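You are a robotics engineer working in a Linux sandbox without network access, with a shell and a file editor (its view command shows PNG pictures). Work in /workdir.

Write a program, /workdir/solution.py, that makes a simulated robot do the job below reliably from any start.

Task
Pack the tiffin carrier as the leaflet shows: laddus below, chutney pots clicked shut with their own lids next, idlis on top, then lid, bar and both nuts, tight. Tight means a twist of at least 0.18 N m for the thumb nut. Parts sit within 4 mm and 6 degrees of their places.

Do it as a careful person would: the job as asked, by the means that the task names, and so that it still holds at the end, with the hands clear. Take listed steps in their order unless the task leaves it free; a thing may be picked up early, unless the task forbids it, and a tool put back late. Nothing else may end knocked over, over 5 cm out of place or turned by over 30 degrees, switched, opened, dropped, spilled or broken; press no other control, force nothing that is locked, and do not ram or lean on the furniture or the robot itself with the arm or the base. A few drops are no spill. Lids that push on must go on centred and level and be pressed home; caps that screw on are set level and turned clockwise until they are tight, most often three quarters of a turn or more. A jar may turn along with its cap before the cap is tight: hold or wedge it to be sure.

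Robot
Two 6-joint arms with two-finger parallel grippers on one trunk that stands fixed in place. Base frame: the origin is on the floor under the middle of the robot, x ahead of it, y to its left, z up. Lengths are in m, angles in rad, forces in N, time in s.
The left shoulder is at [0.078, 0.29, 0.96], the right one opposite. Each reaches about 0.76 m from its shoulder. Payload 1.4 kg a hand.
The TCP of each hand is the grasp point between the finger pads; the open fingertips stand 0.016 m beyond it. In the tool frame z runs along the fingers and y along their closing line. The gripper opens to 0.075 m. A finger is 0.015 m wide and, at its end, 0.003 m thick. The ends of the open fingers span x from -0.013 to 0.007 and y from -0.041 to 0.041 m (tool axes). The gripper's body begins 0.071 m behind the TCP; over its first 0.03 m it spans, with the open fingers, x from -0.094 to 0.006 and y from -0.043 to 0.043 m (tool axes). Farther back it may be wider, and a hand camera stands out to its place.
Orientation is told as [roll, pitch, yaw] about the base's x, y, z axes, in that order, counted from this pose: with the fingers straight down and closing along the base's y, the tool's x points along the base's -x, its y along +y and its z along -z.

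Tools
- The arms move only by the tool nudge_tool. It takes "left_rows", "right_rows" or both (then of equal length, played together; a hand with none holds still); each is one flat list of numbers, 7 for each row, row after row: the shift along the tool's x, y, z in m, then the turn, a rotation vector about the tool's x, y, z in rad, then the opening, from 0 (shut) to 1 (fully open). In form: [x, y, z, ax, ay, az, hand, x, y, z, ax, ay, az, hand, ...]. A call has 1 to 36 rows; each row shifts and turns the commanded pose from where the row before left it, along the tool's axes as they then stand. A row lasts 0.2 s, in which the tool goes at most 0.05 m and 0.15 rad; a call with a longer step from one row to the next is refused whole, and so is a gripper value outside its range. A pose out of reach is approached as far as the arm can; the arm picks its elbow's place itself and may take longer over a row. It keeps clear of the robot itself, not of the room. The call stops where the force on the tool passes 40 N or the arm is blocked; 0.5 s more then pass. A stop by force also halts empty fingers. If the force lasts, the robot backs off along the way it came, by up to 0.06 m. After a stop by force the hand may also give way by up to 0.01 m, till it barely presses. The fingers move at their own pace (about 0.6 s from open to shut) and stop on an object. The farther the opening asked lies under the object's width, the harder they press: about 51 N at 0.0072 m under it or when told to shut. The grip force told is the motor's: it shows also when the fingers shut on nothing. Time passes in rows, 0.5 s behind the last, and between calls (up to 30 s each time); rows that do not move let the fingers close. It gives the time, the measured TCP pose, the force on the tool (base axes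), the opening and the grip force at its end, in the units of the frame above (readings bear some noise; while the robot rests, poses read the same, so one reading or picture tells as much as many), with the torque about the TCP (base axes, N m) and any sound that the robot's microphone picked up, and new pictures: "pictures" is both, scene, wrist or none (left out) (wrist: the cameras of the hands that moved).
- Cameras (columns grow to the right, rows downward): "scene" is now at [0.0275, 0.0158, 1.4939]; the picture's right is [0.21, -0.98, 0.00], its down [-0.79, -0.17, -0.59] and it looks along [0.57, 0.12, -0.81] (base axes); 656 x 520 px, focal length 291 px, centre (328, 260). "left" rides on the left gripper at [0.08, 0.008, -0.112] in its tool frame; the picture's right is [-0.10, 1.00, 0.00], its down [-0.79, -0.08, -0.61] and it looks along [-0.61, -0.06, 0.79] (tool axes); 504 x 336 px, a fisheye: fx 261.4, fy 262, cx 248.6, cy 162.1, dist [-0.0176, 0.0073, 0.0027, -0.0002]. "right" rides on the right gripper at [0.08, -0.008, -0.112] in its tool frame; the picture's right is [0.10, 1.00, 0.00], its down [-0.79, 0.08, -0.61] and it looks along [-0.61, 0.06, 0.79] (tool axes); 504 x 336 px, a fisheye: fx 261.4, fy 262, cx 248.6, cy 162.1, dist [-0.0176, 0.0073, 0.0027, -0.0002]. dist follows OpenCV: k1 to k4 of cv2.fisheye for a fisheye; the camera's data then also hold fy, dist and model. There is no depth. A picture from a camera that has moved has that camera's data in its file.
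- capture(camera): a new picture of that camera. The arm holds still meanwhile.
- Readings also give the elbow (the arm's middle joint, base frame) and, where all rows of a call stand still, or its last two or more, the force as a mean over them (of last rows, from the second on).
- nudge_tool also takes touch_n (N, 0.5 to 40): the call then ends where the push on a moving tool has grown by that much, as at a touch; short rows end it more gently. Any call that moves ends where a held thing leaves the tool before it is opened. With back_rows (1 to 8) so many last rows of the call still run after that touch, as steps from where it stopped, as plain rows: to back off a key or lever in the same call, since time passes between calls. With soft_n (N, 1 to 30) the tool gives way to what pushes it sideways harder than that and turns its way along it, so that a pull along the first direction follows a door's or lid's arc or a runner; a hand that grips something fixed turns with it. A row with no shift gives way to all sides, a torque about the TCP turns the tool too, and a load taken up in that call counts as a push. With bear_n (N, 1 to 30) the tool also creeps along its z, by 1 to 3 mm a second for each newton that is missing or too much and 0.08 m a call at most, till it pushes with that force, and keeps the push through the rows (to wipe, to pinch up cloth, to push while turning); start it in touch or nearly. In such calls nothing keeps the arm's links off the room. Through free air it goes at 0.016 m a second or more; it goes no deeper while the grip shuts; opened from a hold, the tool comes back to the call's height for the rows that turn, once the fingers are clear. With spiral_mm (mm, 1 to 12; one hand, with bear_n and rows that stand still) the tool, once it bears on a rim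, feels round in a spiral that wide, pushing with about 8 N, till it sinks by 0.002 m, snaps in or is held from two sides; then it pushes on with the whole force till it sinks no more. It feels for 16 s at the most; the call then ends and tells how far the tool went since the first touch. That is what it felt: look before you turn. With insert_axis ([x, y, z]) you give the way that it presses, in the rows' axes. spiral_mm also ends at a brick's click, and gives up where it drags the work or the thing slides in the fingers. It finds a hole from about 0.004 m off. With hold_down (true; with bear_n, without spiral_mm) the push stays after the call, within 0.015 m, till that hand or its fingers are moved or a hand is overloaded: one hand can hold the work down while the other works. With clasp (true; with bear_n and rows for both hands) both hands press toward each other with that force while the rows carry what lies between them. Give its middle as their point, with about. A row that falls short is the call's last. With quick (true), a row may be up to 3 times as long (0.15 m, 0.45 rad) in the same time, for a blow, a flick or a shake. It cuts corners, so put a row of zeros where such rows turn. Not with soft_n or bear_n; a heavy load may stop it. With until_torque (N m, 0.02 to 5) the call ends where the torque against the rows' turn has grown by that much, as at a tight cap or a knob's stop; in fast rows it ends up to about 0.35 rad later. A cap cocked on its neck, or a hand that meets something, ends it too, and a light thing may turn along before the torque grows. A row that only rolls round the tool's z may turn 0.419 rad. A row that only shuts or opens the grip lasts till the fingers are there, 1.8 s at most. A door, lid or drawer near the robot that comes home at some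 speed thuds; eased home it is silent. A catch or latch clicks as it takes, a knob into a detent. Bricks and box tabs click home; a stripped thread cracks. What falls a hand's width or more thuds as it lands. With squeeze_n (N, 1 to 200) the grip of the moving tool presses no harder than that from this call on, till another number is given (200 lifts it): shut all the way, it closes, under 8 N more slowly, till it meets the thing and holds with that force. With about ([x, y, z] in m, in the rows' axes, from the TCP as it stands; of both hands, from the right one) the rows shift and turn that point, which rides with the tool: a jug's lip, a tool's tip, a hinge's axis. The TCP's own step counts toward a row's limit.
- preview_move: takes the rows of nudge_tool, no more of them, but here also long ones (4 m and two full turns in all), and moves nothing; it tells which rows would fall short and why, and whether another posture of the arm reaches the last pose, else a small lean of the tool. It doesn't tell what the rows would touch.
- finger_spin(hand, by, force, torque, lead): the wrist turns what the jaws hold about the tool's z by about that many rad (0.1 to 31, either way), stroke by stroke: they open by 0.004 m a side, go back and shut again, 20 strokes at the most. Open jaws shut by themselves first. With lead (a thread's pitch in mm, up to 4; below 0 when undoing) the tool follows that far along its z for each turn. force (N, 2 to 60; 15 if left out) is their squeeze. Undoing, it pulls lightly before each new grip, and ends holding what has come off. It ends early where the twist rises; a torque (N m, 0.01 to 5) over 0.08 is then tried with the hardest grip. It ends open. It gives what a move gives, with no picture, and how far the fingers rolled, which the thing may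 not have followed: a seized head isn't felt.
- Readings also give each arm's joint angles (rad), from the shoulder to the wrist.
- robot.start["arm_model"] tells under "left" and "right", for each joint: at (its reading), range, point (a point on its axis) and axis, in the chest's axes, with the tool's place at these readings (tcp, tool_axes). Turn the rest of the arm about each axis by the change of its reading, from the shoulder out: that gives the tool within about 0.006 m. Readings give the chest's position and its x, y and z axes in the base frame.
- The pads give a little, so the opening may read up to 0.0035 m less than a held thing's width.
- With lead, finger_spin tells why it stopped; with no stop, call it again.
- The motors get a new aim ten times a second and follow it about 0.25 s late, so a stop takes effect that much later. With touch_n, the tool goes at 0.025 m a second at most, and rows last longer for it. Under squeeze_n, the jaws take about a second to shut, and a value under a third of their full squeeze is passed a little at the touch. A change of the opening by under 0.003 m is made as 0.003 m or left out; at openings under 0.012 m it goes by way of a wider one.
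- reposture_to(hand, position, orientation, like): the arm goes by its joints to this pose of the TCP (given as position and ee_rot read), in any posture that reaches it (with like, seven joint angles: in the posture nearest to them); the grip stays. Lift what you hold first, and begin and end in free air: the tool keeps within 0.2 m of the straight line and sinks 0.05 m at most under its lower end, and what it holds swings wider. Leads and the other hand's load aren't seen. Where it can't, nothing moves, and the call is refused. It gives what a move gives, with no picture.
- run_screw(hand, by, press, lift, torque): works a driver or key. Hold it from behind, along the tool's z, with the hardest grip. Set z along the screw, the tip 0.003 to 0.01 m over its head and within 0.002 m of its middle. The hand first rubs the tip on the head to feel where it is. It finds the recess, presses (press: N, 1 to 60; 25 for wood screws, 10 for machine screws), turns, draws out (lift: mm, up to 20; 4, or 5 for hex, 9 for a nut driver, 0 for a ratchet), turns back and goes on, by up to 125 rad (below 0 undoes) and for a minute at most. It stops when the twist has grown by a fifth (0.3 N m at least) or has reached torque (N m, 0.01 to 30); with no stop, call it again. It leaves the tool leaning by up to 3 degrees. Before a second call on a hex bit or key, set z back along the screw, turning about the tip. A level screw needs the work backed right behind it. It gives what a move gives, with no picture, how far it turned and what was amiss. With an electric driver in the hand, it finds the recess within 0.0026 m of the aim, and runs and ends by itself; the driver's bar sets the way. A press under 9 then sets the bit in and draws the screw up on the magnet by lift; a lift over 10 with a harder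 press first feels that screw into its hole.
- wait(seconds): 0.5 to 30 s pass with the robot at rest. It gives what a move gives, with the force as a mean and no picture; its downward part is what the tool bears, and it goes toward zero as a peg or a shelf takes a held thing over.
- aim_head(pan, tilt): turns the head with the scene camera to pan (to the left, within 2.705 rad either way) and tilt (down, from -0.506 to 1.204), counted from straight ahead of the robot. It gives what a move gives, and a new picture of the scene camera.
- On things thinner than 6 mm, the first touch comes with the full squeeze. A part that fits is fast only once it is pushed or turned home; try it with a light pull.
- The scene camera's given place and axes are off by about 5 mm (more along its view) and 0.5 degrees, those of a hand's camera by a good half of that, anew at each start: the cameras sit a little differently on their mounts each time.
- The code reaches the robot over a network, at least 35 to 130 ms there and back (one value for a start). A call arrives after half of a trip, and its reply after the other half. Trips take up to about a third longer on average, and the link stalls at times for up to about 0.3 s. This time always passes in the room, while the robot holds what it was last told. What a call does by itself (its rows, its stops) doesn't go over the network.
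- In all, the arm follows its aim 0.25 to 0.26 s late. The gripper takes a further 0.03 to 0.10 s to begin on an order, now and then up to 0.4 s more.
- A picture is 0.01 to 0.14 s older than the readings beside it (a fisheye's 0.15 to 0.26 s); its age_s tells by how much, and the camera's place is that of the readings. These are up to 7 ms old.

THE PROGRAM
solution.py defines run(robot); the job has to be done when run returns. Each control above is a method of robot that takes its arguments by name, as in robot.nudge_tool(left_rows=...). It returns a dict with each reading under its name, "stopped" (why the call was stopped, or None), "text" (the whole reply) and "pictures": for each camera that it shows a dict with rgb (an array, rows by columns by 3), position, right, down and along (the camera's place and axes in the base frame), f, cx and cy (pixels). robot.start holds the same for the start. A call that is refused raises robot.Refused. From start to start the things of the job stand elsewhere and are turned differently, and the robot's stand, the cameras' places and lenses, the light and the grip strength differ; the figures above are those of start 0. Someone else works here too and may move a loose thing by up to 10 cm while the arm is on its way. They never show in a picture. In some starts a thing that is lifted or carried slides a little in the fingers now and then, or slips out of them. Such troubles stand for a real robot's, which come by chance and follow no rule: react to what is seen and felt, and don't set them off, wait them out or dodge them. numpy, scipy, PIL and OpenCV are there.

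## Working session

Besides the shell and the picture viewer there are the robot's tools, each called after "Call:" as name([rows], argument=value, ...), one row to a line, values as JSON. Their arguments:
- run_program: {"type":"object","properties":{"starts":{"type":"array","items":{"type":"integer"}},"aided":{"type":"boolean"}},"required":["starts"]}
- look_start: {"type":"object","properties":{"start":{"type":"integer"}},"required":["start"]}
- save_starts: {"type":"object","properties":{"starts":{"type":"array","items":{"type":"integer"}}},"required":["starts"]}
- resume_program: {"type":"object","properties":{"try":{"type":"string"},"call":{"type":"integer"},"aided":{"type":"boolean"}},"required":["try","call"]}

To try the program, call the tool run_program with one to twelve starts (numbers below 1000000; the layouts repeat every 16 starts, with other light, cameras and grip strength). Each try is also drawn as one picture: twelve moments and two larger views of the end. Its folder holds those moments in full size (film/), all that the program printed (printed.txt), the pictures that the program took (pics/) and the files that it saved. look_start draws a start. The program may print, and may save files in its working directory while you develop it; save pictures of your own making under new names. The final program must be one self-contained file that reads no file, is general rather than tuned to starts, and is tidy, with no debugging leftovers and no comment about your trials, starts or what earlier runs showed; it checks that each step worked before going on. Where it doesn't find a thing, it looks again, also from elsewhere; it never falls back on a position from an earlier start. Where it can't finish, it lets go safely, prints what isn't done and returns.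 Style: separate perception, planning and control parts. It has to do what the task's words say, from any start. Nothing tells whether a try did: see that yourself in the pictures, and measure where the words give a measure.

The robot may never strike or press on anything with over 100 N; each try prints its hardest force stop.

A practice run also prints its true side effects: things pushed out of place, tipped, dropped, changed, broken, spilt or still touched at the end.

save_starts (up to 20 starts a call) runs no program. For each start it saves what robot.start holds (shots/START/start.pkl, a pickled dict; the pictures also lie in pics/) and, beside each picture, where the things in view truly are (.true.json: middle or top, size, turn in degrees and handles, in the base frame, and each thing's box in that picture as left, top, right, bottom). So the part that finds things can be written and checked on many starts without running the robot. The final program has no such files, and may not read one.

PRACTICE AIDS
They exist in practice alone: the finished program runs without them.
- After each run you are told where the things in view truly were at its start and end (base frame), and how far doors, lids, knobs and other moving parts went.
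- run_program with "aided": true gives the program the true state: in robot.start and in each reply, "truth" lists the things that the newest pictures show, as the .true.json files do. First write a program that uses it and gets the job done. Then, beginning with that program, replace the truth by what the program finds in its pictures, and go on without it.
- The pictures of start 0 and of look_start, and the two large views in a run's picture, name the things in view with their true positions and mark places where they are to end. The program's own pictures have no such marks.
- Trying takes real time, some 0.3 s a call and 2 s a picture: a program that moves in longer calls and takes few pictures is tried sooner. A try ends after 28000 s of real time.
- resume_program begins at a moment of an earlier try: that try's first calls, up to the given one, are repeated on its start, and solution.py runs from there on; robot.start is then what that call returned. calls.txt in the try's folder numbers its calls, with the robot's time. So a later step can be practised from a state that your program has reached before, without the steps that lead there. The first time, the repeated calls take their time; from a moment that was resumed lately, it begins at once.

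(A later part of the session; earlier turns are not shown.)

```bash
cd /workdir && ls -la . src dev runs
```

```text
.:
total 40
drwxr-xr-x  8 agent agent 4096 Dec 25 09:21 .
drwxr-xr-x 22 root  root  4096 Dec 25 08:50 ..
drwxr-xr-x  3 agent agent 4096 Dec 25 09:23 dev
drwxr-xr-x  2 agent agent 4096 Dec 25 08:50 pics
drwxr-xr-x  6 agent agent 4096 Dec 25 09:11 runs
drwxr-xr-x 18 agent agent 4096 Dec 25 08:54 shots
-rw-r--r--  1 agent agent 2296 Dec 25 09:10 solution.py
drwxr-xr-x  2 agent agent 4096 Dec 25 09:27 src
drwxr-xr-x  3 agent agent 4096 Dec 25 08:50 start0

dev:
total 305088
drwxr-xr-x 3 agent agent      4096 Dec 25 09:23 .
drwxr-xr-x 8 agent agent      4096 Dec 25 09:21 ..
drwxr-xr-x 2 agent agent      4096 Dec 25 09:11 __pycache__
-rw-r--r-- 1 agent agent      2063 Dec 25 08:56 base0.py
-rw-r--r-- 1 agent agent      4114 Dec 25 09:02 base1.py
-rw-r--r-- 1 agent agent      2480 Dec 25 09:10 base2.py
-rw-r--r-- 1 agent agent 151985116 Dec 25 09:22 c1.pkl
-rw-r--r-- 1 agent agent 152022817 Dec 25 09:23 c2.pkl
-rw-r--r-- 1 agent agent      5430 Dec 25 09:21 cal1.py
-rw-r--r-- 1 agent agent      2417 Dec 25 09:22 cal2.py
-rw-r--r-- 1 agent agent      2273 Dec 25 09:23 cal3.py
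-rw-r--r-- 1 agent agent      1193 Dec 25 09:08 cam0.py
-rw-r--r-- 1 agent agent      5856 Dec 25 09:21 edge0.py
-rw-r--r-- 1 agent agent      1341 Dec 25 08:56 ex1.py
-rw-r--r-- 1 agent agent      2602 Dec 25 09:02 ex2.py
-rw-r--r-- 1 agent agent      2296 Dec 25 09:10 ex3.py
-rw-r--r-- 1 agent agent      1799 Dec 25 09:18 fing.py
-rw-r--r-- 1 agent agent      1479 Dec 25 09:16 handview.py
-rw-r--r-- 1 agent agent      1537 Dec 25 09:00 kin0.py
-rw-r--r-- 1 agent agent       812 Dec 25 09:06 mont.py
-rw-r--r-- 1 agent agent   2509826 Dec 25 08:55 mont0.png
-rw-r--r-- 1 agent agent   2623658 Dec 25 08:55 mont1.png
-rw-r--r-- 1 agent agent      2180 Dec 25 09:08 pnp1.py
-rw-r--r-- 1 agent agent       875 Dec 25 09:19 rect.py
-rw-r--r-- 1 agent agent   1864914 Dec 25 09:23 v.png
-rw-r--r-- 1 agent agent   1294335 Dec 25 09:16 v1.png

runs:
total 24
drwxr-xr-x 6 agent agent 4096 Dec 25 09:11 .
drwxr-xr-x 8 agent agent 4096 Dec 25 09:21 ..
drwxr-xr-x 3 agent agent 4096 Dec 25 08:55 002_start1
drwxr-xr-x 4 agent agent 4096 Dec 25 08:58 003_start1
drwxr-xr-x 4 agent agent 4096 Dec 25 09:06 004_start1
drwxr-xr-x 4 agent agent 4096 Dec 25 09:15 005_start1

src:
total 24
drwxr-xr-x 2 agent agent 4096 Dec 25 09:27 .
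drwxr-xr-x 8 agent agent 4096 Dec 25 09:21 ..
-rw-r--r-- 1 agent agent 2912 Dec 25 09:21 a_geometry.py
-rw-r--r-- 1 agent agent 8476 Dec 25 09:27 b_arm.py
```

```bash
cd /workdir && cat src/a_geometry.py src/b_arm.py
```

```text
import itertools

import cv2
import numpy as np
from scipy import ndimage
from scipy.spatial.transform import Rotation

# =====================================================================================
# Geometry helpers. A pose is a 4 x 4 matrix; lengths are in m, angles in rad.
# =====================================================================================

EX, EY, EZ = np.eye(3)
FINGERS_DOWN = np.diag([-1.0, 1.0, -1.0])


def unit(v):
    v = np.asarray(v, float)
    return v / (np.linalg.norm(v, axis=-1, keepdims=True) + 1e-12)


def wrap(angle, period=2 * np.pi):
    return (angle + period / 2) % period - period / 2


def heading(angle):
    angle = np.asarray(angle, float)
    return np.stack([np.cos(angle), np.sin(angle), np.zeros_like(angle)], -1)


def bearing(v):
    return float(np.arctan2(v[1], v[0]))


def skew(v):
    return np.array([[0.0, -v[2], v[1]], [v[2], 0.0, -v[0]], [-v[1], v[0], 0.0]])


def turn(vector):
    """Rotation matrix of a rotation vector."""
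    return cv2.Rodrigues(np.asarray(vector, float).reshape(3, 1))[0]


def turn_vector(R):
    """Rotation vector of a rotation matrix."""
    s = np.array([R[2, 1] - R[1, 2], R[0, 2] - R[2, 0], R[1, 0] - R[0, 1]]) / 2
    sine, cosine = np.linalg.norm(s), (R[0, 0] + R[1, 1] + R[2, 2] - 1) / 2
    if cosine < -0.9:
        return Rotation.from_matrix(R).as_rotvec()
    return s * (np.arctan2(sine, cosine) / sine) if sine > 1e-9 else s


def orthonormal(M):
    U, _, V = np.linalg.svd(M)
    return U @ V


def pose(R=None, p=None):
    T = np.eye(4)
    if R is not None:
        T[:3, :3] = R
    if p is not None:
        T[:3, 3] = p
    return T


def flat_pose(x, y, z, yaw=0.0):
    return pose(turn(EZ * yaw), (x, y, z))


def inverse(T):
    return pose(T[:3, :3].T, -T[:3, :3].T @ T[:3, 3])


def apply(T, points):
    return np.asarray(points, float) @ T[:3, :3].T + T[:3, 3]


def shifted(T, by):
    return pose(T[:3, :3], T[:3, 3] + by)


def yaw_of(T):
    return bearing(T[:3, 0])


def lean_of(T):
    return float(np.arccos(np.clip(T[2, 2], -1, 1)))


def small_move(x):
    """Pose of a small move, given as shift and rotation vector."""
    return pose(turn(x[3:6]), x[:3])


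def move_of(T):
    return np.r_[T[:3, 3], turn_vector(T[:3, :3])]


def adjoint(T):
    """Carries a small move from the frame T into its parent frame."""
    A = np.zeros((6, 6))
    A[:3, :3] = A[3:, 3:] = T[:3, :3]
    A[:3, 3:] = skew(T[:3, 3]) @ T[:3, :3]
    return A


def blend(A, B, t):
    return pose(A[:3, :3] @ turn(t * turn_vector(A[:3, :3].T @ B[:3, :3])), A[:3, 3] + t * (B[:3, 3] - A[:3, 3]))


def gap(A, B):
    """Distance and angle between two poses."""
    return (float(np.linalg.norm(A[:3, 3] - B[:3, 3])),
            float(np.linalg.norm(turn_vector(A[:3, :3].T @ B[:3, :3]))))


def turned_about(T, point, vector):
    R = turn(vector)
    return pose(R, point - R @ point) @ T


# =====================================================================================
# Arm model: ideal kinematics, and the errors that lie between readings and real hand.
# =====================================================================================

JOINT_SLOTS = [0, 1, 3, 4, 5, 6]
MAX_OPENING = 0.075


def about(axis, angles):
    """Stack of rotations about one of the coordinate axes."""
    angles = np.asarray(angles, float)
    R = np.zeros(angles.shape + (3, 3))
    i, j = (axis + 1) % 3, (axis + 2) % 3
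    R[..., axis, axis] = 1
    R[..., i, i] = R[..., j, j] = np.cos(angles)
    R[..., j, i] = np.sin(angles)
    R[..., i, j] = -R[..., j, i]
    return R


def read_pose(reply, hand):
    R = Rotation.from_euler("xyz", reply[hand + "_ee_rot"]).as_matrix() @ FINGERS_DOWN
    return pose(R, reply[hand + "_position"])


class Kinematics:
    """Closed-form kinematics of a yaw-pitch-pitch-pitch-yaw-roll arm; works on stacks."""

    def __init__(self, start, hand):
        model = start["arm_model"][hand]
        chest = np.array(start["chest position"], float)
        points = np.array(model["point"])[JOINT_SLOTS] + chest
        axes = unit(np.array(model["axis"])[JOINT_SLOTS])
        tool = pose(orthonormal(np.array(model["tool_axes"]).T), np.array(model["tcp"]) + chest)
        self.limits = np.array(model["range"])[JOINT_SLOTS]
        self.shoulder = np.r_[points[0, :2], points[1, 2]]
        wrist = points[4] + axes[4] * ((points[5] - points[4]) @ axes[4])
        self.links = [np.linalg.norm(b - a) for a, b in
                      zip([self.shoulder, *points[1:4]], [*points[1:4], wrist])]
        self.wrist = apply(inverse(tool), wrist) * [1, 0, 1]
        self.sign, self.zero = np.ones(6), np.zeros(6)
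        ideal = self.solve(tool)
        self.sign = np.sign((self.chain(ideal)[2] * axes).sum(1))
        self.zero = ideal - self.sign * np.array(model["at"])[JOINT_SLOTS]

    def chain(self, q):
        """Tool pose, and a point and the direction of each joint's axis."""
        c = np.asarray(q) * self.sign + self.zero
        swing = about(2, c[..., 0])
        upper, fore, wrist = (swing @ about(1, c[..., 1:k].sum(-1)) for k in (2, 3, 4))
        p1 = self.shoulder + self.links[0] * swing[..., 0]
        p2 = p1 + self.links[1] * upper[..., 2]
        p3 = p2 + self.links[2] * fore[..., 0]
        p4 = p3 - self.links[3] * wrist[..., 2]
        R = wrist @ about(0, c[..., 4]) @ about(2, c[..., 5])
        T = np.zeros(c.shape[:-1] + (4, 4))
        T[..., :3, :3] = R @ FINGERS_DOWN
        T[..., :3, 3] = p4 - T[..., :3, :3] @ self.wrist
        T[..., 3, 3] = 1
        points = np.stack([0 * p1 + self.shoulder, p1, p2, p3, p4, p4], -2)
        axes = np.stack([swing[..., 2]] + [swing[..., 1]] * 3 + [wrist[..., 0], R[..., 2]], -2)
        return T, points, axes * self.sign[:, None]

    def tool(self, q):
        return self.chain(q)[0]

    def solve(self, T):
        """Joint angles for a tool pose; NaN where it is out of reach."""
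        w = T[..., :3, 3] + T[..., :3, :3] @ self.wrist - self.shoulder
        c0 = np.arctan2(w[..., 1], w[..., 0])
        M = about(2, -c0) @ T[..., :3, :3] @ FINGERS_DOWN
        c4 = np.arcsin(np.clip(-M[..., 1, 2], -1, 1))
        c5 = np.arctan2(M[..., 1, 0], M[..., 1, 1])
        pitch = np.arctan2(M[..., 0, 2], M[..., 2, 2])
        ahead = np.hypot(w[..., 0], w[..., 1]) - self.links[0] + self.links[3] * np.sin(pitch)
        up = w[..., 2] + self.links[3] * np.cos(pitch)
        a, b, d = self.links[1], self.links[2], np.hypot(ahead, up)
        with np.errstate(invalid="ignore"):
            c1 = np.arctan2(ahead, up) - np.arccos((a * a + d * d - b * b) / (2 * a * d))
        fore = np.arctan2(a * np.cos(c1) - up, ahead - a * np.sin(c1))
        c = np.stack([c0, c1, fore - c1, pitch - fore, c4, c5], -1)
        return (c - self.zero) * self.sign

    def slack(self, q):
        """Least distance of any joint from its end, the stretched elbow included."""
        room = np.minimum(q - self.limits[:, 0], self.limits[:, 1] - q).min(-1)
        bend = q[..., 2] * self.sign[2] + self.zero[2] + np.pi / 2
        return np.nan_to_num(np.minimum(room, (bend - 0.2) / 2), nan=-1.0)

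    def weight_torques(self, q):
        """Rough torque of the links' weight about each joint."""
        T, P, A = self.chain(q)
        hand = T[..., :3, 3] + T[..., :3, :3] @ [-0.04, 0.0, -0.09]
        middles = np.concatenate([(P[..., :5, :] + P[..., 1:, :]) / 2, hand[..., None, :]], -2)
        weights = 9.81 * np.array([0.0, 1.2, 1.0, 0.45, 0.4, 0.9])
        borne = np.triu(np.tile(weights, (6, 1)))
        lever = borne @ middles - borne.sum(1)[:, None] * P
        return (np.cross(lever, -EZ) * A).sum(-1)


class ArmModel:
    """Where the hand and its camera really are, given the readings and learnt errors."""

    OFFSET, BASE, SAG, PLAY, DRIFT, MOUNT = (slice(6 * i, 6 * i + 6) for i in range(6))
    DRIFT_SPREAD = np.array([0.0005] * 3 + [0.002] * 3)
    SPREAD = np.r_[0.015, 0.02, 0.02, 0.05, 0.04, 0.05,
                   0.012, 0.008, 0.008, 0.015, 0.025, 0.015,
                   0.0, 0.001, 0.0015, 0.005, 0.005, 0.0,
                   0.0015, 0.0005, 0.0005, 0.001, 0.001, 0.001,
                   DRIFT_SPREAD,
                   0.003, 0.003, 0.003, 0.004, 0.004, 0.004]

    def __init__(self, start, hand):
        self.hand = hand
        self.kin = Kinematics(start, hand)
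        self.errors = np.zeros(36)
        self.errors[self.SAG] = [0.0, 0.0005, 0.0005, 0.005, 0.005, 0.0]
        self.errors[self.PLAY] = [0.002, 0.0, 0.0, 0.0005, 0.0015, 0.001]
        self.side = np.zeros(6)
        self.q = np.array(start[hand + "_joint angles"])[JOINT_SLOTS]
        self.read(start)
        self.stated_mount = inverse(read_pose(start, hand)) @ camera_pose(start["pictures"][hand])

    def read(self, reply, way=()):
        """Takes new readings; way lists joint angles that were passed since the last."""
        q = np.array(reply[self.hand + "_joint angles"])[JOINT_SLOTS]
        T, P, A = self.kin.chain(q)
        told = read_pose(reply, self.hand)
        J = np.vstack([np.cross(A, T[:3, 3] - P).T / 1e-4, A.T / 4e-4, np.eye(6) / 8e-4])
        miss = np.r_[(told[:3, 3] - T[:3, 3]) / 1e-4, turn_vector(told[:3, :3] @ T[:3, :3].T) / 4e-4, np.zeros(6)]
        for passed in [*way, q + np.linalg.lstsq(J, miss, rcond=None)[0]]:
            self.side = self.side_after(self.side, passed - self.q)
            self.q = passed
        self.opening = float(reply[self.hand + "_grip_width"])

    def side_after(self, side, step):
        """Which flank of its play each joint lies on (-1 to 1) after a step."""
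        return np.clip(side + step / np.maximum(self.errors[self.PLAY], 0.001), -1, 1)

    def base(self):
        at = pose(p=self.kin.shoulder)
        return at @ small_move(self.errors[self.BASE]) @ inverse(at)

    def bend(self, q, side):
        e = self.errors
        return e[self.OFFSET] + e[self.SAG] * self.kin.weight_torques(q) - e[self.PLAY] * side

    def tool(self, q=None):
        q = self.q if q is None else q
        return self.base() @ self.kin.tool(q + self.bend(q, self.side)) @ small_move(self.errors[self.DRIFT])

    def mount(self):
        return self.stated_mount @ small_move(self.errors[self.MOUNT])

    def camera(self):
        return self.tool() @ self.mount()

    def solve(self, T, side=0.0):
        """Readings at which the real hand is at T."""
        links = self.kin.solve(inverse(self.base()) @ T @ inverse(small_move(self.errors[self.DRIFT])))
        return links - self.bend(links - self.errors[self.OFFSET], side)

    def slack(self, T):
        return self.kin.slack(self.solve(T))

    def joints_at(self, q):
        """Real places of the joints."""
        return apply(self.base(), self.kin.chain(q + self.errors[self.OFFSET])[1])

    def sensitivity(self):
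        """How the real hand moves (base axes) with each of the errors."""
        _, P, A = self.kin.chain(self.q + self.bend(self.q, self.side))
        joints = adjoint(self.base()) @ np.vstack([np.cross(P, A).T, A.T])
        return np.hstack([joints, adjoint(pose(p=self.kin.shoulder)), joints * self.kin.weight_torques(self.q),
                          -joints * self.side, adjoint(self.tool()), np.zeros((6, 6))])


def camera_pose(shot):
    axes = np.array([shot["right"], shot["down"], shot["along"]], float).T
    return pose(orthonormal(axes), shot["position"])
```

```bash
cd /workdir && cat dev/edge0.py dev/cal1.py dev/base2.py
```

```text
import sys, pickle
exec(open('/workdir/src/a_geometry.py').read())
class Picture:
    def __init__(s, shot):
        s.rgb = shot['rgb']; s.f = np.array([shot['f'], shot.get('fy', shot['f'])]); s.c = np.array([shot['cx'], shot['cy']]); s.k = shot.get('dist')
        s.T = pose(orthonormal(np.array([shot['right'], shot['down'], shot['along']], float).T), shot['position'])
        s.smooth = cv2.GaussianBlur(s.rgb.astype(np.float32), (0, 0), 0.7)
        s.free = np.zeros(s.rgb.shape[:2], np.uint8); s.free[2:-2, 2:-2] = 1
    def pixel(s, Y):
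        if s.k is None: return Y[..., :2] / np.maximum(Y[..., 2:], 1e-3) * s.f + s.c
        r = np.hypot(Y[..., 0], Y[..., 1]) + 1e-12; t = np.arctan2(r, Y[..., 2]); t2 = np.minimum(t * t, 2.5); k = s.k
        d = t * (1 + t2 * (k[0] + t2 * (k[1] + t2 * (k[2] + t2 * k[3]))))
        return Y[..., :2] * (d / r)[..., None] * s.f + s.c
    def project(s, X): return s.pixel(apply(inverse(s.T), X))
    def ray(s, uv):
        m = (np.asarray(uv, float) - s.c) / s.f
        if s.k is None: return unit(np.concatenate([m, np.ones_like(m[..., :1])], -1))
        d = np.linalg.norm(m, axis=-1) + 1e-12; t = d.copy(); k = s.k
        for _ in range(5):
            t2 = t * t; t = d / (1 + t2 * (k[0] + t2 * (k[1] + t2 * (k[2] + t2 * k[3]))))
        return np.concatenate([m * (np.sin(t) / d)[..., None], np.cos(t)[..., None]], -1)
    def mask_hand(s, mount, w):
        fin = np.array([[7, 0, 16], [7, 3, 16], [-8, 0, 16], [9, 6, -12], [9, 22, -50], [9, 23, -68], [7, 0, -68], [-55, 0, -32], [-88, 0, -45], [-88, 20, -64], [-88, 0, -64]]) / 1e3
        parts = [(fin + [0, w / 2, 0]) * [1, sg, 1] for sg in (1, -1)]
        parts.append(np.array(list(itertools.product((-94, 4), (-45, 45), (-71, -100)))) / 1e3)
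        sg = np.sign(mount[1, 3])
        parts.append(np.array(list(itertools.product((-30, 7), (w * 500 - 37, w * 500 + 22), (-64, -75)))) / 1e3 * [1, sg, 1])
        parts.append(np.array(list(itertools.product((-70, -15), (-32, 32), (-90, -200)))) / 1e3)
        m = np.zeros_like(s.free)
        for P in parts:
            P = np.vstack([P] + [(P[:, None] * t + P[None] * (1 - t)).reshape(-1, 3) for t in (0.5,)])
            cv2.fillConvexPoly(m, cv2.convexHull(np.round(s.pixel(apply(inverse(mount), P))).astype(np.int32)), 1)
        s.free[cv2.dilate(m, np.ones((13, 13), np.uint8)) > 0] = 0
        v, u = np.indices(m.shape); s.free[np.hypot(u - s.c[0], v - s.c[1]) > 265] = 0
CUES = dict(orange=(0.7, 0, -0.7), pale=(0, 0.7, -0.7), green=(-0.5, 0.8, -0.3), red=(0.8, -0.2, -0.6), purple=(-0.5, -0.3, 0.8), dark=(-0.58, -0.58, -0.58), bright=(0.58, 0.58, 0.58))
def ring(c, r, cue, n=48, arc=(0, 2 * np.pi), out=1):
    a = arc[0] + (arc[1] - arc[0]) * (np.arange(n) + 0.5) / n
    return np.asarray(c, float) + r * heading(a), heading(a + np.pi / 2), out * heading(a), cue
def blob(eye, c, radii, cue, n=32):
    radii = np.asarray(radii); e = (eye - c) / radii; d = np.linalg.norm(e); e = e / d
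    u = unit(np.cross(e, EX + 0.01 * EY)); v = np.cross(e, u); a = 2 * np.pi * np.arange(n)[:, None] / n
    o = np.cos(a) * u + np.sin(a) * v
    return c + (e / d + np.sqrt(1 - 1 / d ** 2) * o) * radii, (np.cos(a) * v - np.sin(a) * u) * radii, o * radii, cue
def line(a, b, out, cue, n=12):
    a, b = np.asarray(a, float), np.asarray(b, float); t = (np.arange(n)[:, None] + 0.5) / n
    return a + t * (b - a), np.tile(unit(b - a), (n, 1)), np.tile(np.asarray(out, float), (n, 1)), cue
def sides(eye, c, r, z0, z1, cue, n=8):
    v = (eye - c)[:2]; a = bearing(v); b = np.arccos(min(1, r / np.linalg.norm(v)))
    return [line(c + r * heading(t) + EZ * z0, c + r * heading(t) + EZ * z1, heading(t), cue, n) for t in (a + b, a - b)]
def tube(eye, edge, rho):
    X, D, O, cue = edge; n = unit(np.cross(D, X - eye)); n *= np.sign((n * O).sum(1))[:, None]
    return X + rho * n, D, n, cue
def search(pic, T, edges, reach):
    """T: body in camera. Returns mask of found, rays, offsets."""
    X = np.vstack([e[0] for e in edges]); D = np.vstack([e[1] for e in edges]); O = np.vstack([e[2] for e in edges])
    cue = np.concatenate([[e[3]] * len(e[0]) for e in edges])
    Y = apply(T, X); uv = pic.pixel(Y); R = T[:3, :3]
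    t = unit(pic.pixel(Y + 1e-4 * unit(D) @ R.T) - uv); n = t[:, ::-1] * [1, -1]
    n *= np.sign((n * (pic.pixel(Y + 1e-4 * unit(O) @ R.T) - uv)).sum(1) + 1e-12)[:, None]
    S = np.arange(-reach - 1.5, reach + 1.6, 0.5)
    P = (uv[:, None] + S[None, :, None] * n[:, None]).astype(np.float32)
    prof = sum(cv2.remap(pic.smooth, P[..., 0] + np.float32(k * t[:, :1]), P[..., 1] + np.float32(k * t[:, 1:]), cv2.INTER_LINEAR, borderMode=cv2.BORDER_REPLICATE) for k in (-1.2, 0, 1.2)) / 3
    free = cv2.remap(pic.free, P[..., 0], P[..., 1], cv2.INTER_NEAREST)[:, 2:-2] > 0
    d = (prof[:, 4:] - prof[:, :-4]) / 2; S = S[2:-2]
    resp = np.linalg.norm(d, axis=2)
    for name in set(cue):
        m = cue == name
        if name == 'steel':
            ch = np.linalg.norm(prof[m] - prof[m].mean(2, keepdims=True), axis=2); resp[m] = (ch[:, 4:] - ch[:, :-4]) / 2
        elif name != 'any': resp[m] = -d[m] @ np.array(CUES[name], np.float32)
    peak = (resp[:, 1:-1] >= resp[:, :-2]) & (resp[:, 1:-1] > resp[:, 2:]) & free[:, 1:-1]
    score = np.where(peak, resp[:, 1:-1], 0) * np.exp(-0.5 * (S[1:-1] / reach) ** 2)
    i = score.argmax(1) + 1; k = np.arange(len(X)); a, b, c = resp[k, i - 1], resp[k, i], resp[k, i + 1]
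    off = S[i] + 0.25 * (a - c) / np.minimum(a - 2 * b + c, -1e-6)
    vis = free[:, len(S) // 2] & (Y[:, 2] > 0)
    ok = vis & (score.max(1) > 0) & (b > 1.5)
    off = np.where(ok, off, 0)
    ray = pic.ray(uv + off[:, None] * n); m = unit(np.cross(ray, D @ R.T))
    m *= np.sign((m * (O @ R.T)).sum(1) + 1e-12)[:, None]
    return dict(X=X, ok=ok, vis=vis, m=m, off=off, uv=uv, n=n, w=pic.f[0] / np.linalg.norm(Y, axis=1), strength=b)
import sys; sys.path.insert(0,'/workdir/dev')
from edge0 import *
from kin0 import Kin, rpy2R
np.set_printoptions(precision=2,suppress=True,linewidth=200)
DIM=dict(tray_a=.160,tray_b=.154,tray_z=.012,laddu_r=.0175,laddu_z=.019,idli_r=.019,idli_h=.0115,idli_z=.0115,pot_r=.0215,pot_z=.027,cap_r=.0235,cap_z=.007,
  rim_r=.0570,rim_z=.0465,rim_t=.0015,ear_x=.068,ear_r=.0095,hole_r=.0045,ear_z=.042,lid_r=.058,lid_z=.002,lear_z=.003,lear_x=.068,lear_r=.0095,lhole_r=.0045,knob_r=.015,knob_z=.019)
def shape(kind,eye,d):
    if kind=='tray':
        a,b,z=d['tray_a'],d['tray_b'],d['tray_z']; c=0.025
        return [line((s*a,-b+c,z),(s*a,b-c,z),(s,0,0),'purple',24) for s in (1,-1)]+[line((-a+c,s*b,z),(a-c,s*b,z),(0,s,0),'purple',24) for s in (1,-1)]
    if kind=='laddu': return [blob(eye,EZ*d['laddu_z'],[d['laddu_r']]*3,'orange')]
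    if kind=='idli': return [blob(eye,EZ*d['idli_z'],[d['idli_r'],d['idli_r'],d['idli_h']],'pale')]
    if 'pot' in kind or 'cap' in kind:
        cue,k=kind.split(); r,z=d[k+'_r'],d[k+'_z']; a=bearing(eye)
        return [ring(EZ*z,r,cue,20,(a+1.7,a+2*np.pi-1.7)),ring(EZ*0,d.get(k+'_r0',r),cue,16,(a-1.2,a+1.2))]
    if kind=='tin':
        E=[tube(eye,ring(EZ*d['rim_z'],d['rim_r'],'steel',40,(a+.2,a+np.pi-.2)),d['rim_t']) for a in (0,np.pi)]
        for s in (0,np.pi):
            c=heading(s)*d['ear_x']+EZ*d['ear_z']
            E+=[ring(c,d['ear_r'],'steel',14,(s-2.,s+2.)),ring(c,d['hole_r'],'steel',12,out=-1)]
        return E
    if kind=='lid':
        E=[ring(EZ*d['lid_z'],d['lid_r'],'steel',40,(a+.2,a+np.pi-.2)) for a in (0,np.pi)]
        for s in (0,np.pi):
            c=heading(s)*d['lear_x']+EZ*d['lear_z']
            E+=[ring(c,d['lear_r'],'steel',14,(s-2.,s+2.)),ring(c,d['lhole_r'],'steel',12,out=-1)]
        a=bearing(eye)
        return E+[ring(EZ*d['knob_z'],d['knob_r'],'any',20)]
DIM['pot_r0']=.02; DIM['cap_r0']=.0235
def bodies(truth):
    B=[]; F=[t for t in truth if t['name']=='laddu']; yaw=np.radians(F[0]['yaw']+90)
    for t in truth:
        k={'laddu':'laddu','idli':'idli','divided tin':'tin','pot tin':'tin','tiffin lid':'lid'}.get(t['name'])
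        if k: B.append([k,flat_pose(*t['centre'][:2],.744,np.radians(t['yaw']))])
    P=sorted([t['centre'] for t in truth if t['name']=='chutney pot'],key=lambda c:-c[1]); a,b=np.array(P)
    for k,s in (('green pot',0),('red cap',1/3),('green cap',2/3),('red pot',1)): B.append([k,flat_pose(*(a+(b-a)*s)[:2],.744)])
    c=(a+b)/2-0.0365*heading(yaw); B.append(['tray',flat_pose(c[0],c[1],.74,yaw)])
    T=[t for t in truth if 'tin' in t['name'] or 'lid' in t['name']]; c=np.mean([t['centre'] for t in T],0)
    B.append(['tray',flat_pose(c[0],c[1],.74,np.radians([t['yaw'] for t in T if 'lid' in t['name']][0]+42))])
    return B
def views(L):
    V=[];last=None; trail={'left':[],'right':[]}
    for i,(n,kw,r,qc) in enumerate(L):
        if 'left_position' in r:
            last=r
            for h in trail: trail[h].append(np.array(r[h+'_joint angles'])[[0,1,3,4,5,6]])
        for h in ('left','right'):
            if h in r.get('pictures',{}):
                p=Picture(r['pictures'][h]); p.hand=h; p.i=i; p.tool=pose(rpy2R(last[h+'_ee_rot']),last[h+'_position']); p.T0=p.T.copy()
                p.mount=inverse(p.tool)@p.T; p.mask_hand(p.mount,last[h+'_grip_width']); p.q=trail[h][-1]; p.trail=np.array(trail[h]); p.qc=None if qc is None else qc[h]; V.append(p)
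    return V
def measure(p,B,reach):
    M=[]
    for j,(k,T) in enumerate(B):
        if np.linalg.norm(T[:3,3]-p.T[:3,3])>0.5: continue
        eye=apply(inverse(T),p.T[:3,3]); s=search(p,inverse(p.T)@T,shape(k,eye,DIM),reach)
        if s['ok'].sum()>=6: s['j']=j; s['eye']=eye; M.append(s)
    return M
def fit_cam(p,B,reaches,prior=True):
    for reach in reaches:
        M=measure(p,B,reach)
        if not M: return 0,0
        X=np.vstack([apply(B[s['j']][1],s['X'][s['ok']]) for s in M]); m=np.vstack([s['m'][s['ok']] for s in M]); w=np.concatenate([s['w'][s['ok']] for s in M])
        for sc in (reach/2,reach/4,reach/6):
            Y=apply(inverse(p.T),X); r=(m*Y).sum(1)*w; J=-np.c_[m,np.cross(Y,m)]*w[:,None]; W=1/(1+(r/sc)**2)**2
            p.T=p.T@small_move(-np.linalg.solve(J.T@(J*W[:,None])+np.diag([1/.003**2]*3+[1/.01**2]*3)*reach*.2,J.T@(W*r)))
    return (np.abs(r)<0.7).sum()/sum(s['vis'].sum() for s in M),(np.abs(r)<0.7).sum()
def draw(p,B,sc=2):
    im=cv2.resize((255*(p.rgb[...,::-1]/255.)**.75).astype(np.uint8),None,fx=sc,fy=sc,interpolation=cv2.INTER_CUBIC)
    for s in measure(p,B,2):
        for uv,ok,vis,o in zip(s['uv'],s['ok'],s['vis'],s['off']):
            if vis: cv2.circle(im,tuple(np.round(((uv+.5)*sc-.5)*16).astype(int)),12,(0,255,0) if ok and abs(o)<.7 else (0,0,255),-1,shift=4)
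    return im
if __name__=='__main__':
    L=pickle.load(open(sys.argv[1],'rb')); B=bodies(L[0][2]['truth']); V=[p for p in views(L) if 0<p.i<168]
    rng=np.random.default_rng(0); good=[]
    for p in V:
        best=(0,0,p.T)
        for t in range(14):
            p.T=p.tool@small_move(np.r_[rng.normal(0,.005,3),rng.normal(0,.04,3)]*(t>0))@p.mount
            f,n=fit_cam(p,B,(24,16,10,6,4,2.5,2))
            if n>best[1]: best=(f,n,p.T)
            if f>0.6: break
        p.T=best[2]; d=move_of(inverse(p.tool)@p.T@inverse(p.mount)); p.f_ok=best[0]
        if best[0]<0.6: print(p.i,p.hand[0],'%.2f'%best[0],best[1],d[:3]*1e3,np.degrees(d[3:]))
    pickle.dump((B,V,DIM),open(sys.argv[2],'wb'))
from base1 import *
D0 = np.array([0.007, 0.020, 0.017, 0.022, 0.016, 0.018])
class Ctl2(Ctl):
    def qm(s, h):
        q = s.q(h); p, R = s.pose(h); pp, RR, P, A = s.k[h].chain(q)
        J = np.vstack([np.cross(A, pp - P).T / 1e-4, A.T / 4e-4, np.eye(6) / 6e-4])
        e = np.r_[(p - pp) / 1e-4, Rot.from_matrix(R @ RR.T).as_rotvec() / 4e-4, np.zeros(6)]
        return q + np.linalg.lstsq(J, e, rcond=None)[0]
    def show(s, h): pass
    def play(s, h, Q, **kw):
        k = s.k[h]; P = []; q0 = s.qc[h]; p0, Ra = s.cmd[h]
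        for q in Q:
            p, R = k.fk(q); n = int(max(np.linalg.norm(p - p0) / 0.047, Rot.from_matrix(Ra.T @ R).magnitude() / 0.14)) + 1
            P += [k.fk(q0 + (q - q0) * i / n) for i in range(1, n + 1)]
            q0, p0, Ra = q, p, R
        while len(P) > 36:
            s.send(h, P[:30], s.grip[h]); P = P[30:]
        return s.send(h, P, s.grip[h], **kw)
    def move(s, h, p, R, g=None, step=0.03, comp=0.8, still=3, **kw):
        if g is not None: s.grip[h] = g
        k = s.k[h]; q = s.qm(h); p0, Ra = k.fk(q); p = np.array(p, float)
        rv = Rot.from_matrix(Ra.T @ R).as_rotvec()
        n = max(2, int(np.ceil(max(np.linalg.norm(p - p0) / step, np.linalg.norm(rv) / 0.11))))
        ts = list(np.arange(1, n) / n) + [1 - 0.4 / n, 1 - 0.12 / n, 1]
        Q = []; lead = s.qc[h] - q
        for t in ts:
            q1, e = k.ik(p0 + (p - p0) * t, Ra @ Rot.from_rotvec(rv * t).as_matrix(), q)
            if e > 1e-4: print('UNREACHABLE', h, p, t, q1); return None
            lead = np.clip(lead + (q1 - q) * 8, -D0 * comp, D0 * comp)
            q = q1; Q.append(np.clip(q + lead, k.rng[:, 0] + 0.002, k.rng[:, 1] - 0.002))
        s.qt = q
        r = s.play(h, Q + [Q[-1]] * still, **kw)
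        s.rep(h, 'move'); return r
    def rep(s, h, tag):
        q = s.qm(h); p, R = s.k[h].fk(s.qt); pm, Rm = s.pose(h)
        print(len(LOG) - 1, h[0], tag, np.round((pm - p) * 1000, 1), 'err', np.round((q - s.qt) * 1000).astype(int), 'lead', np.round((s.qc[h] - q) * 1000).astype(int))
    def settle(s, h, n=4, tol=np.array([1, 1, 1, 2, 2, 3]) * 1e-3):
        for it in range(n):
            q = s.qm(h); e = s.qt - q; lead = s.qc[h] - q
            if (np.abs(e) < tol).all(): break
            sg = np.sign(e)
            new = np.where(np.abs(e) < tol, lead * 0.5, e + sg * np.maximum(lead * sg, D0 * 0.75))
            qc = q + new
            s.play(h, [(qc + s.qc[h]) / 2, qc, qc, qc])
            s.rep(h, '  set')
```

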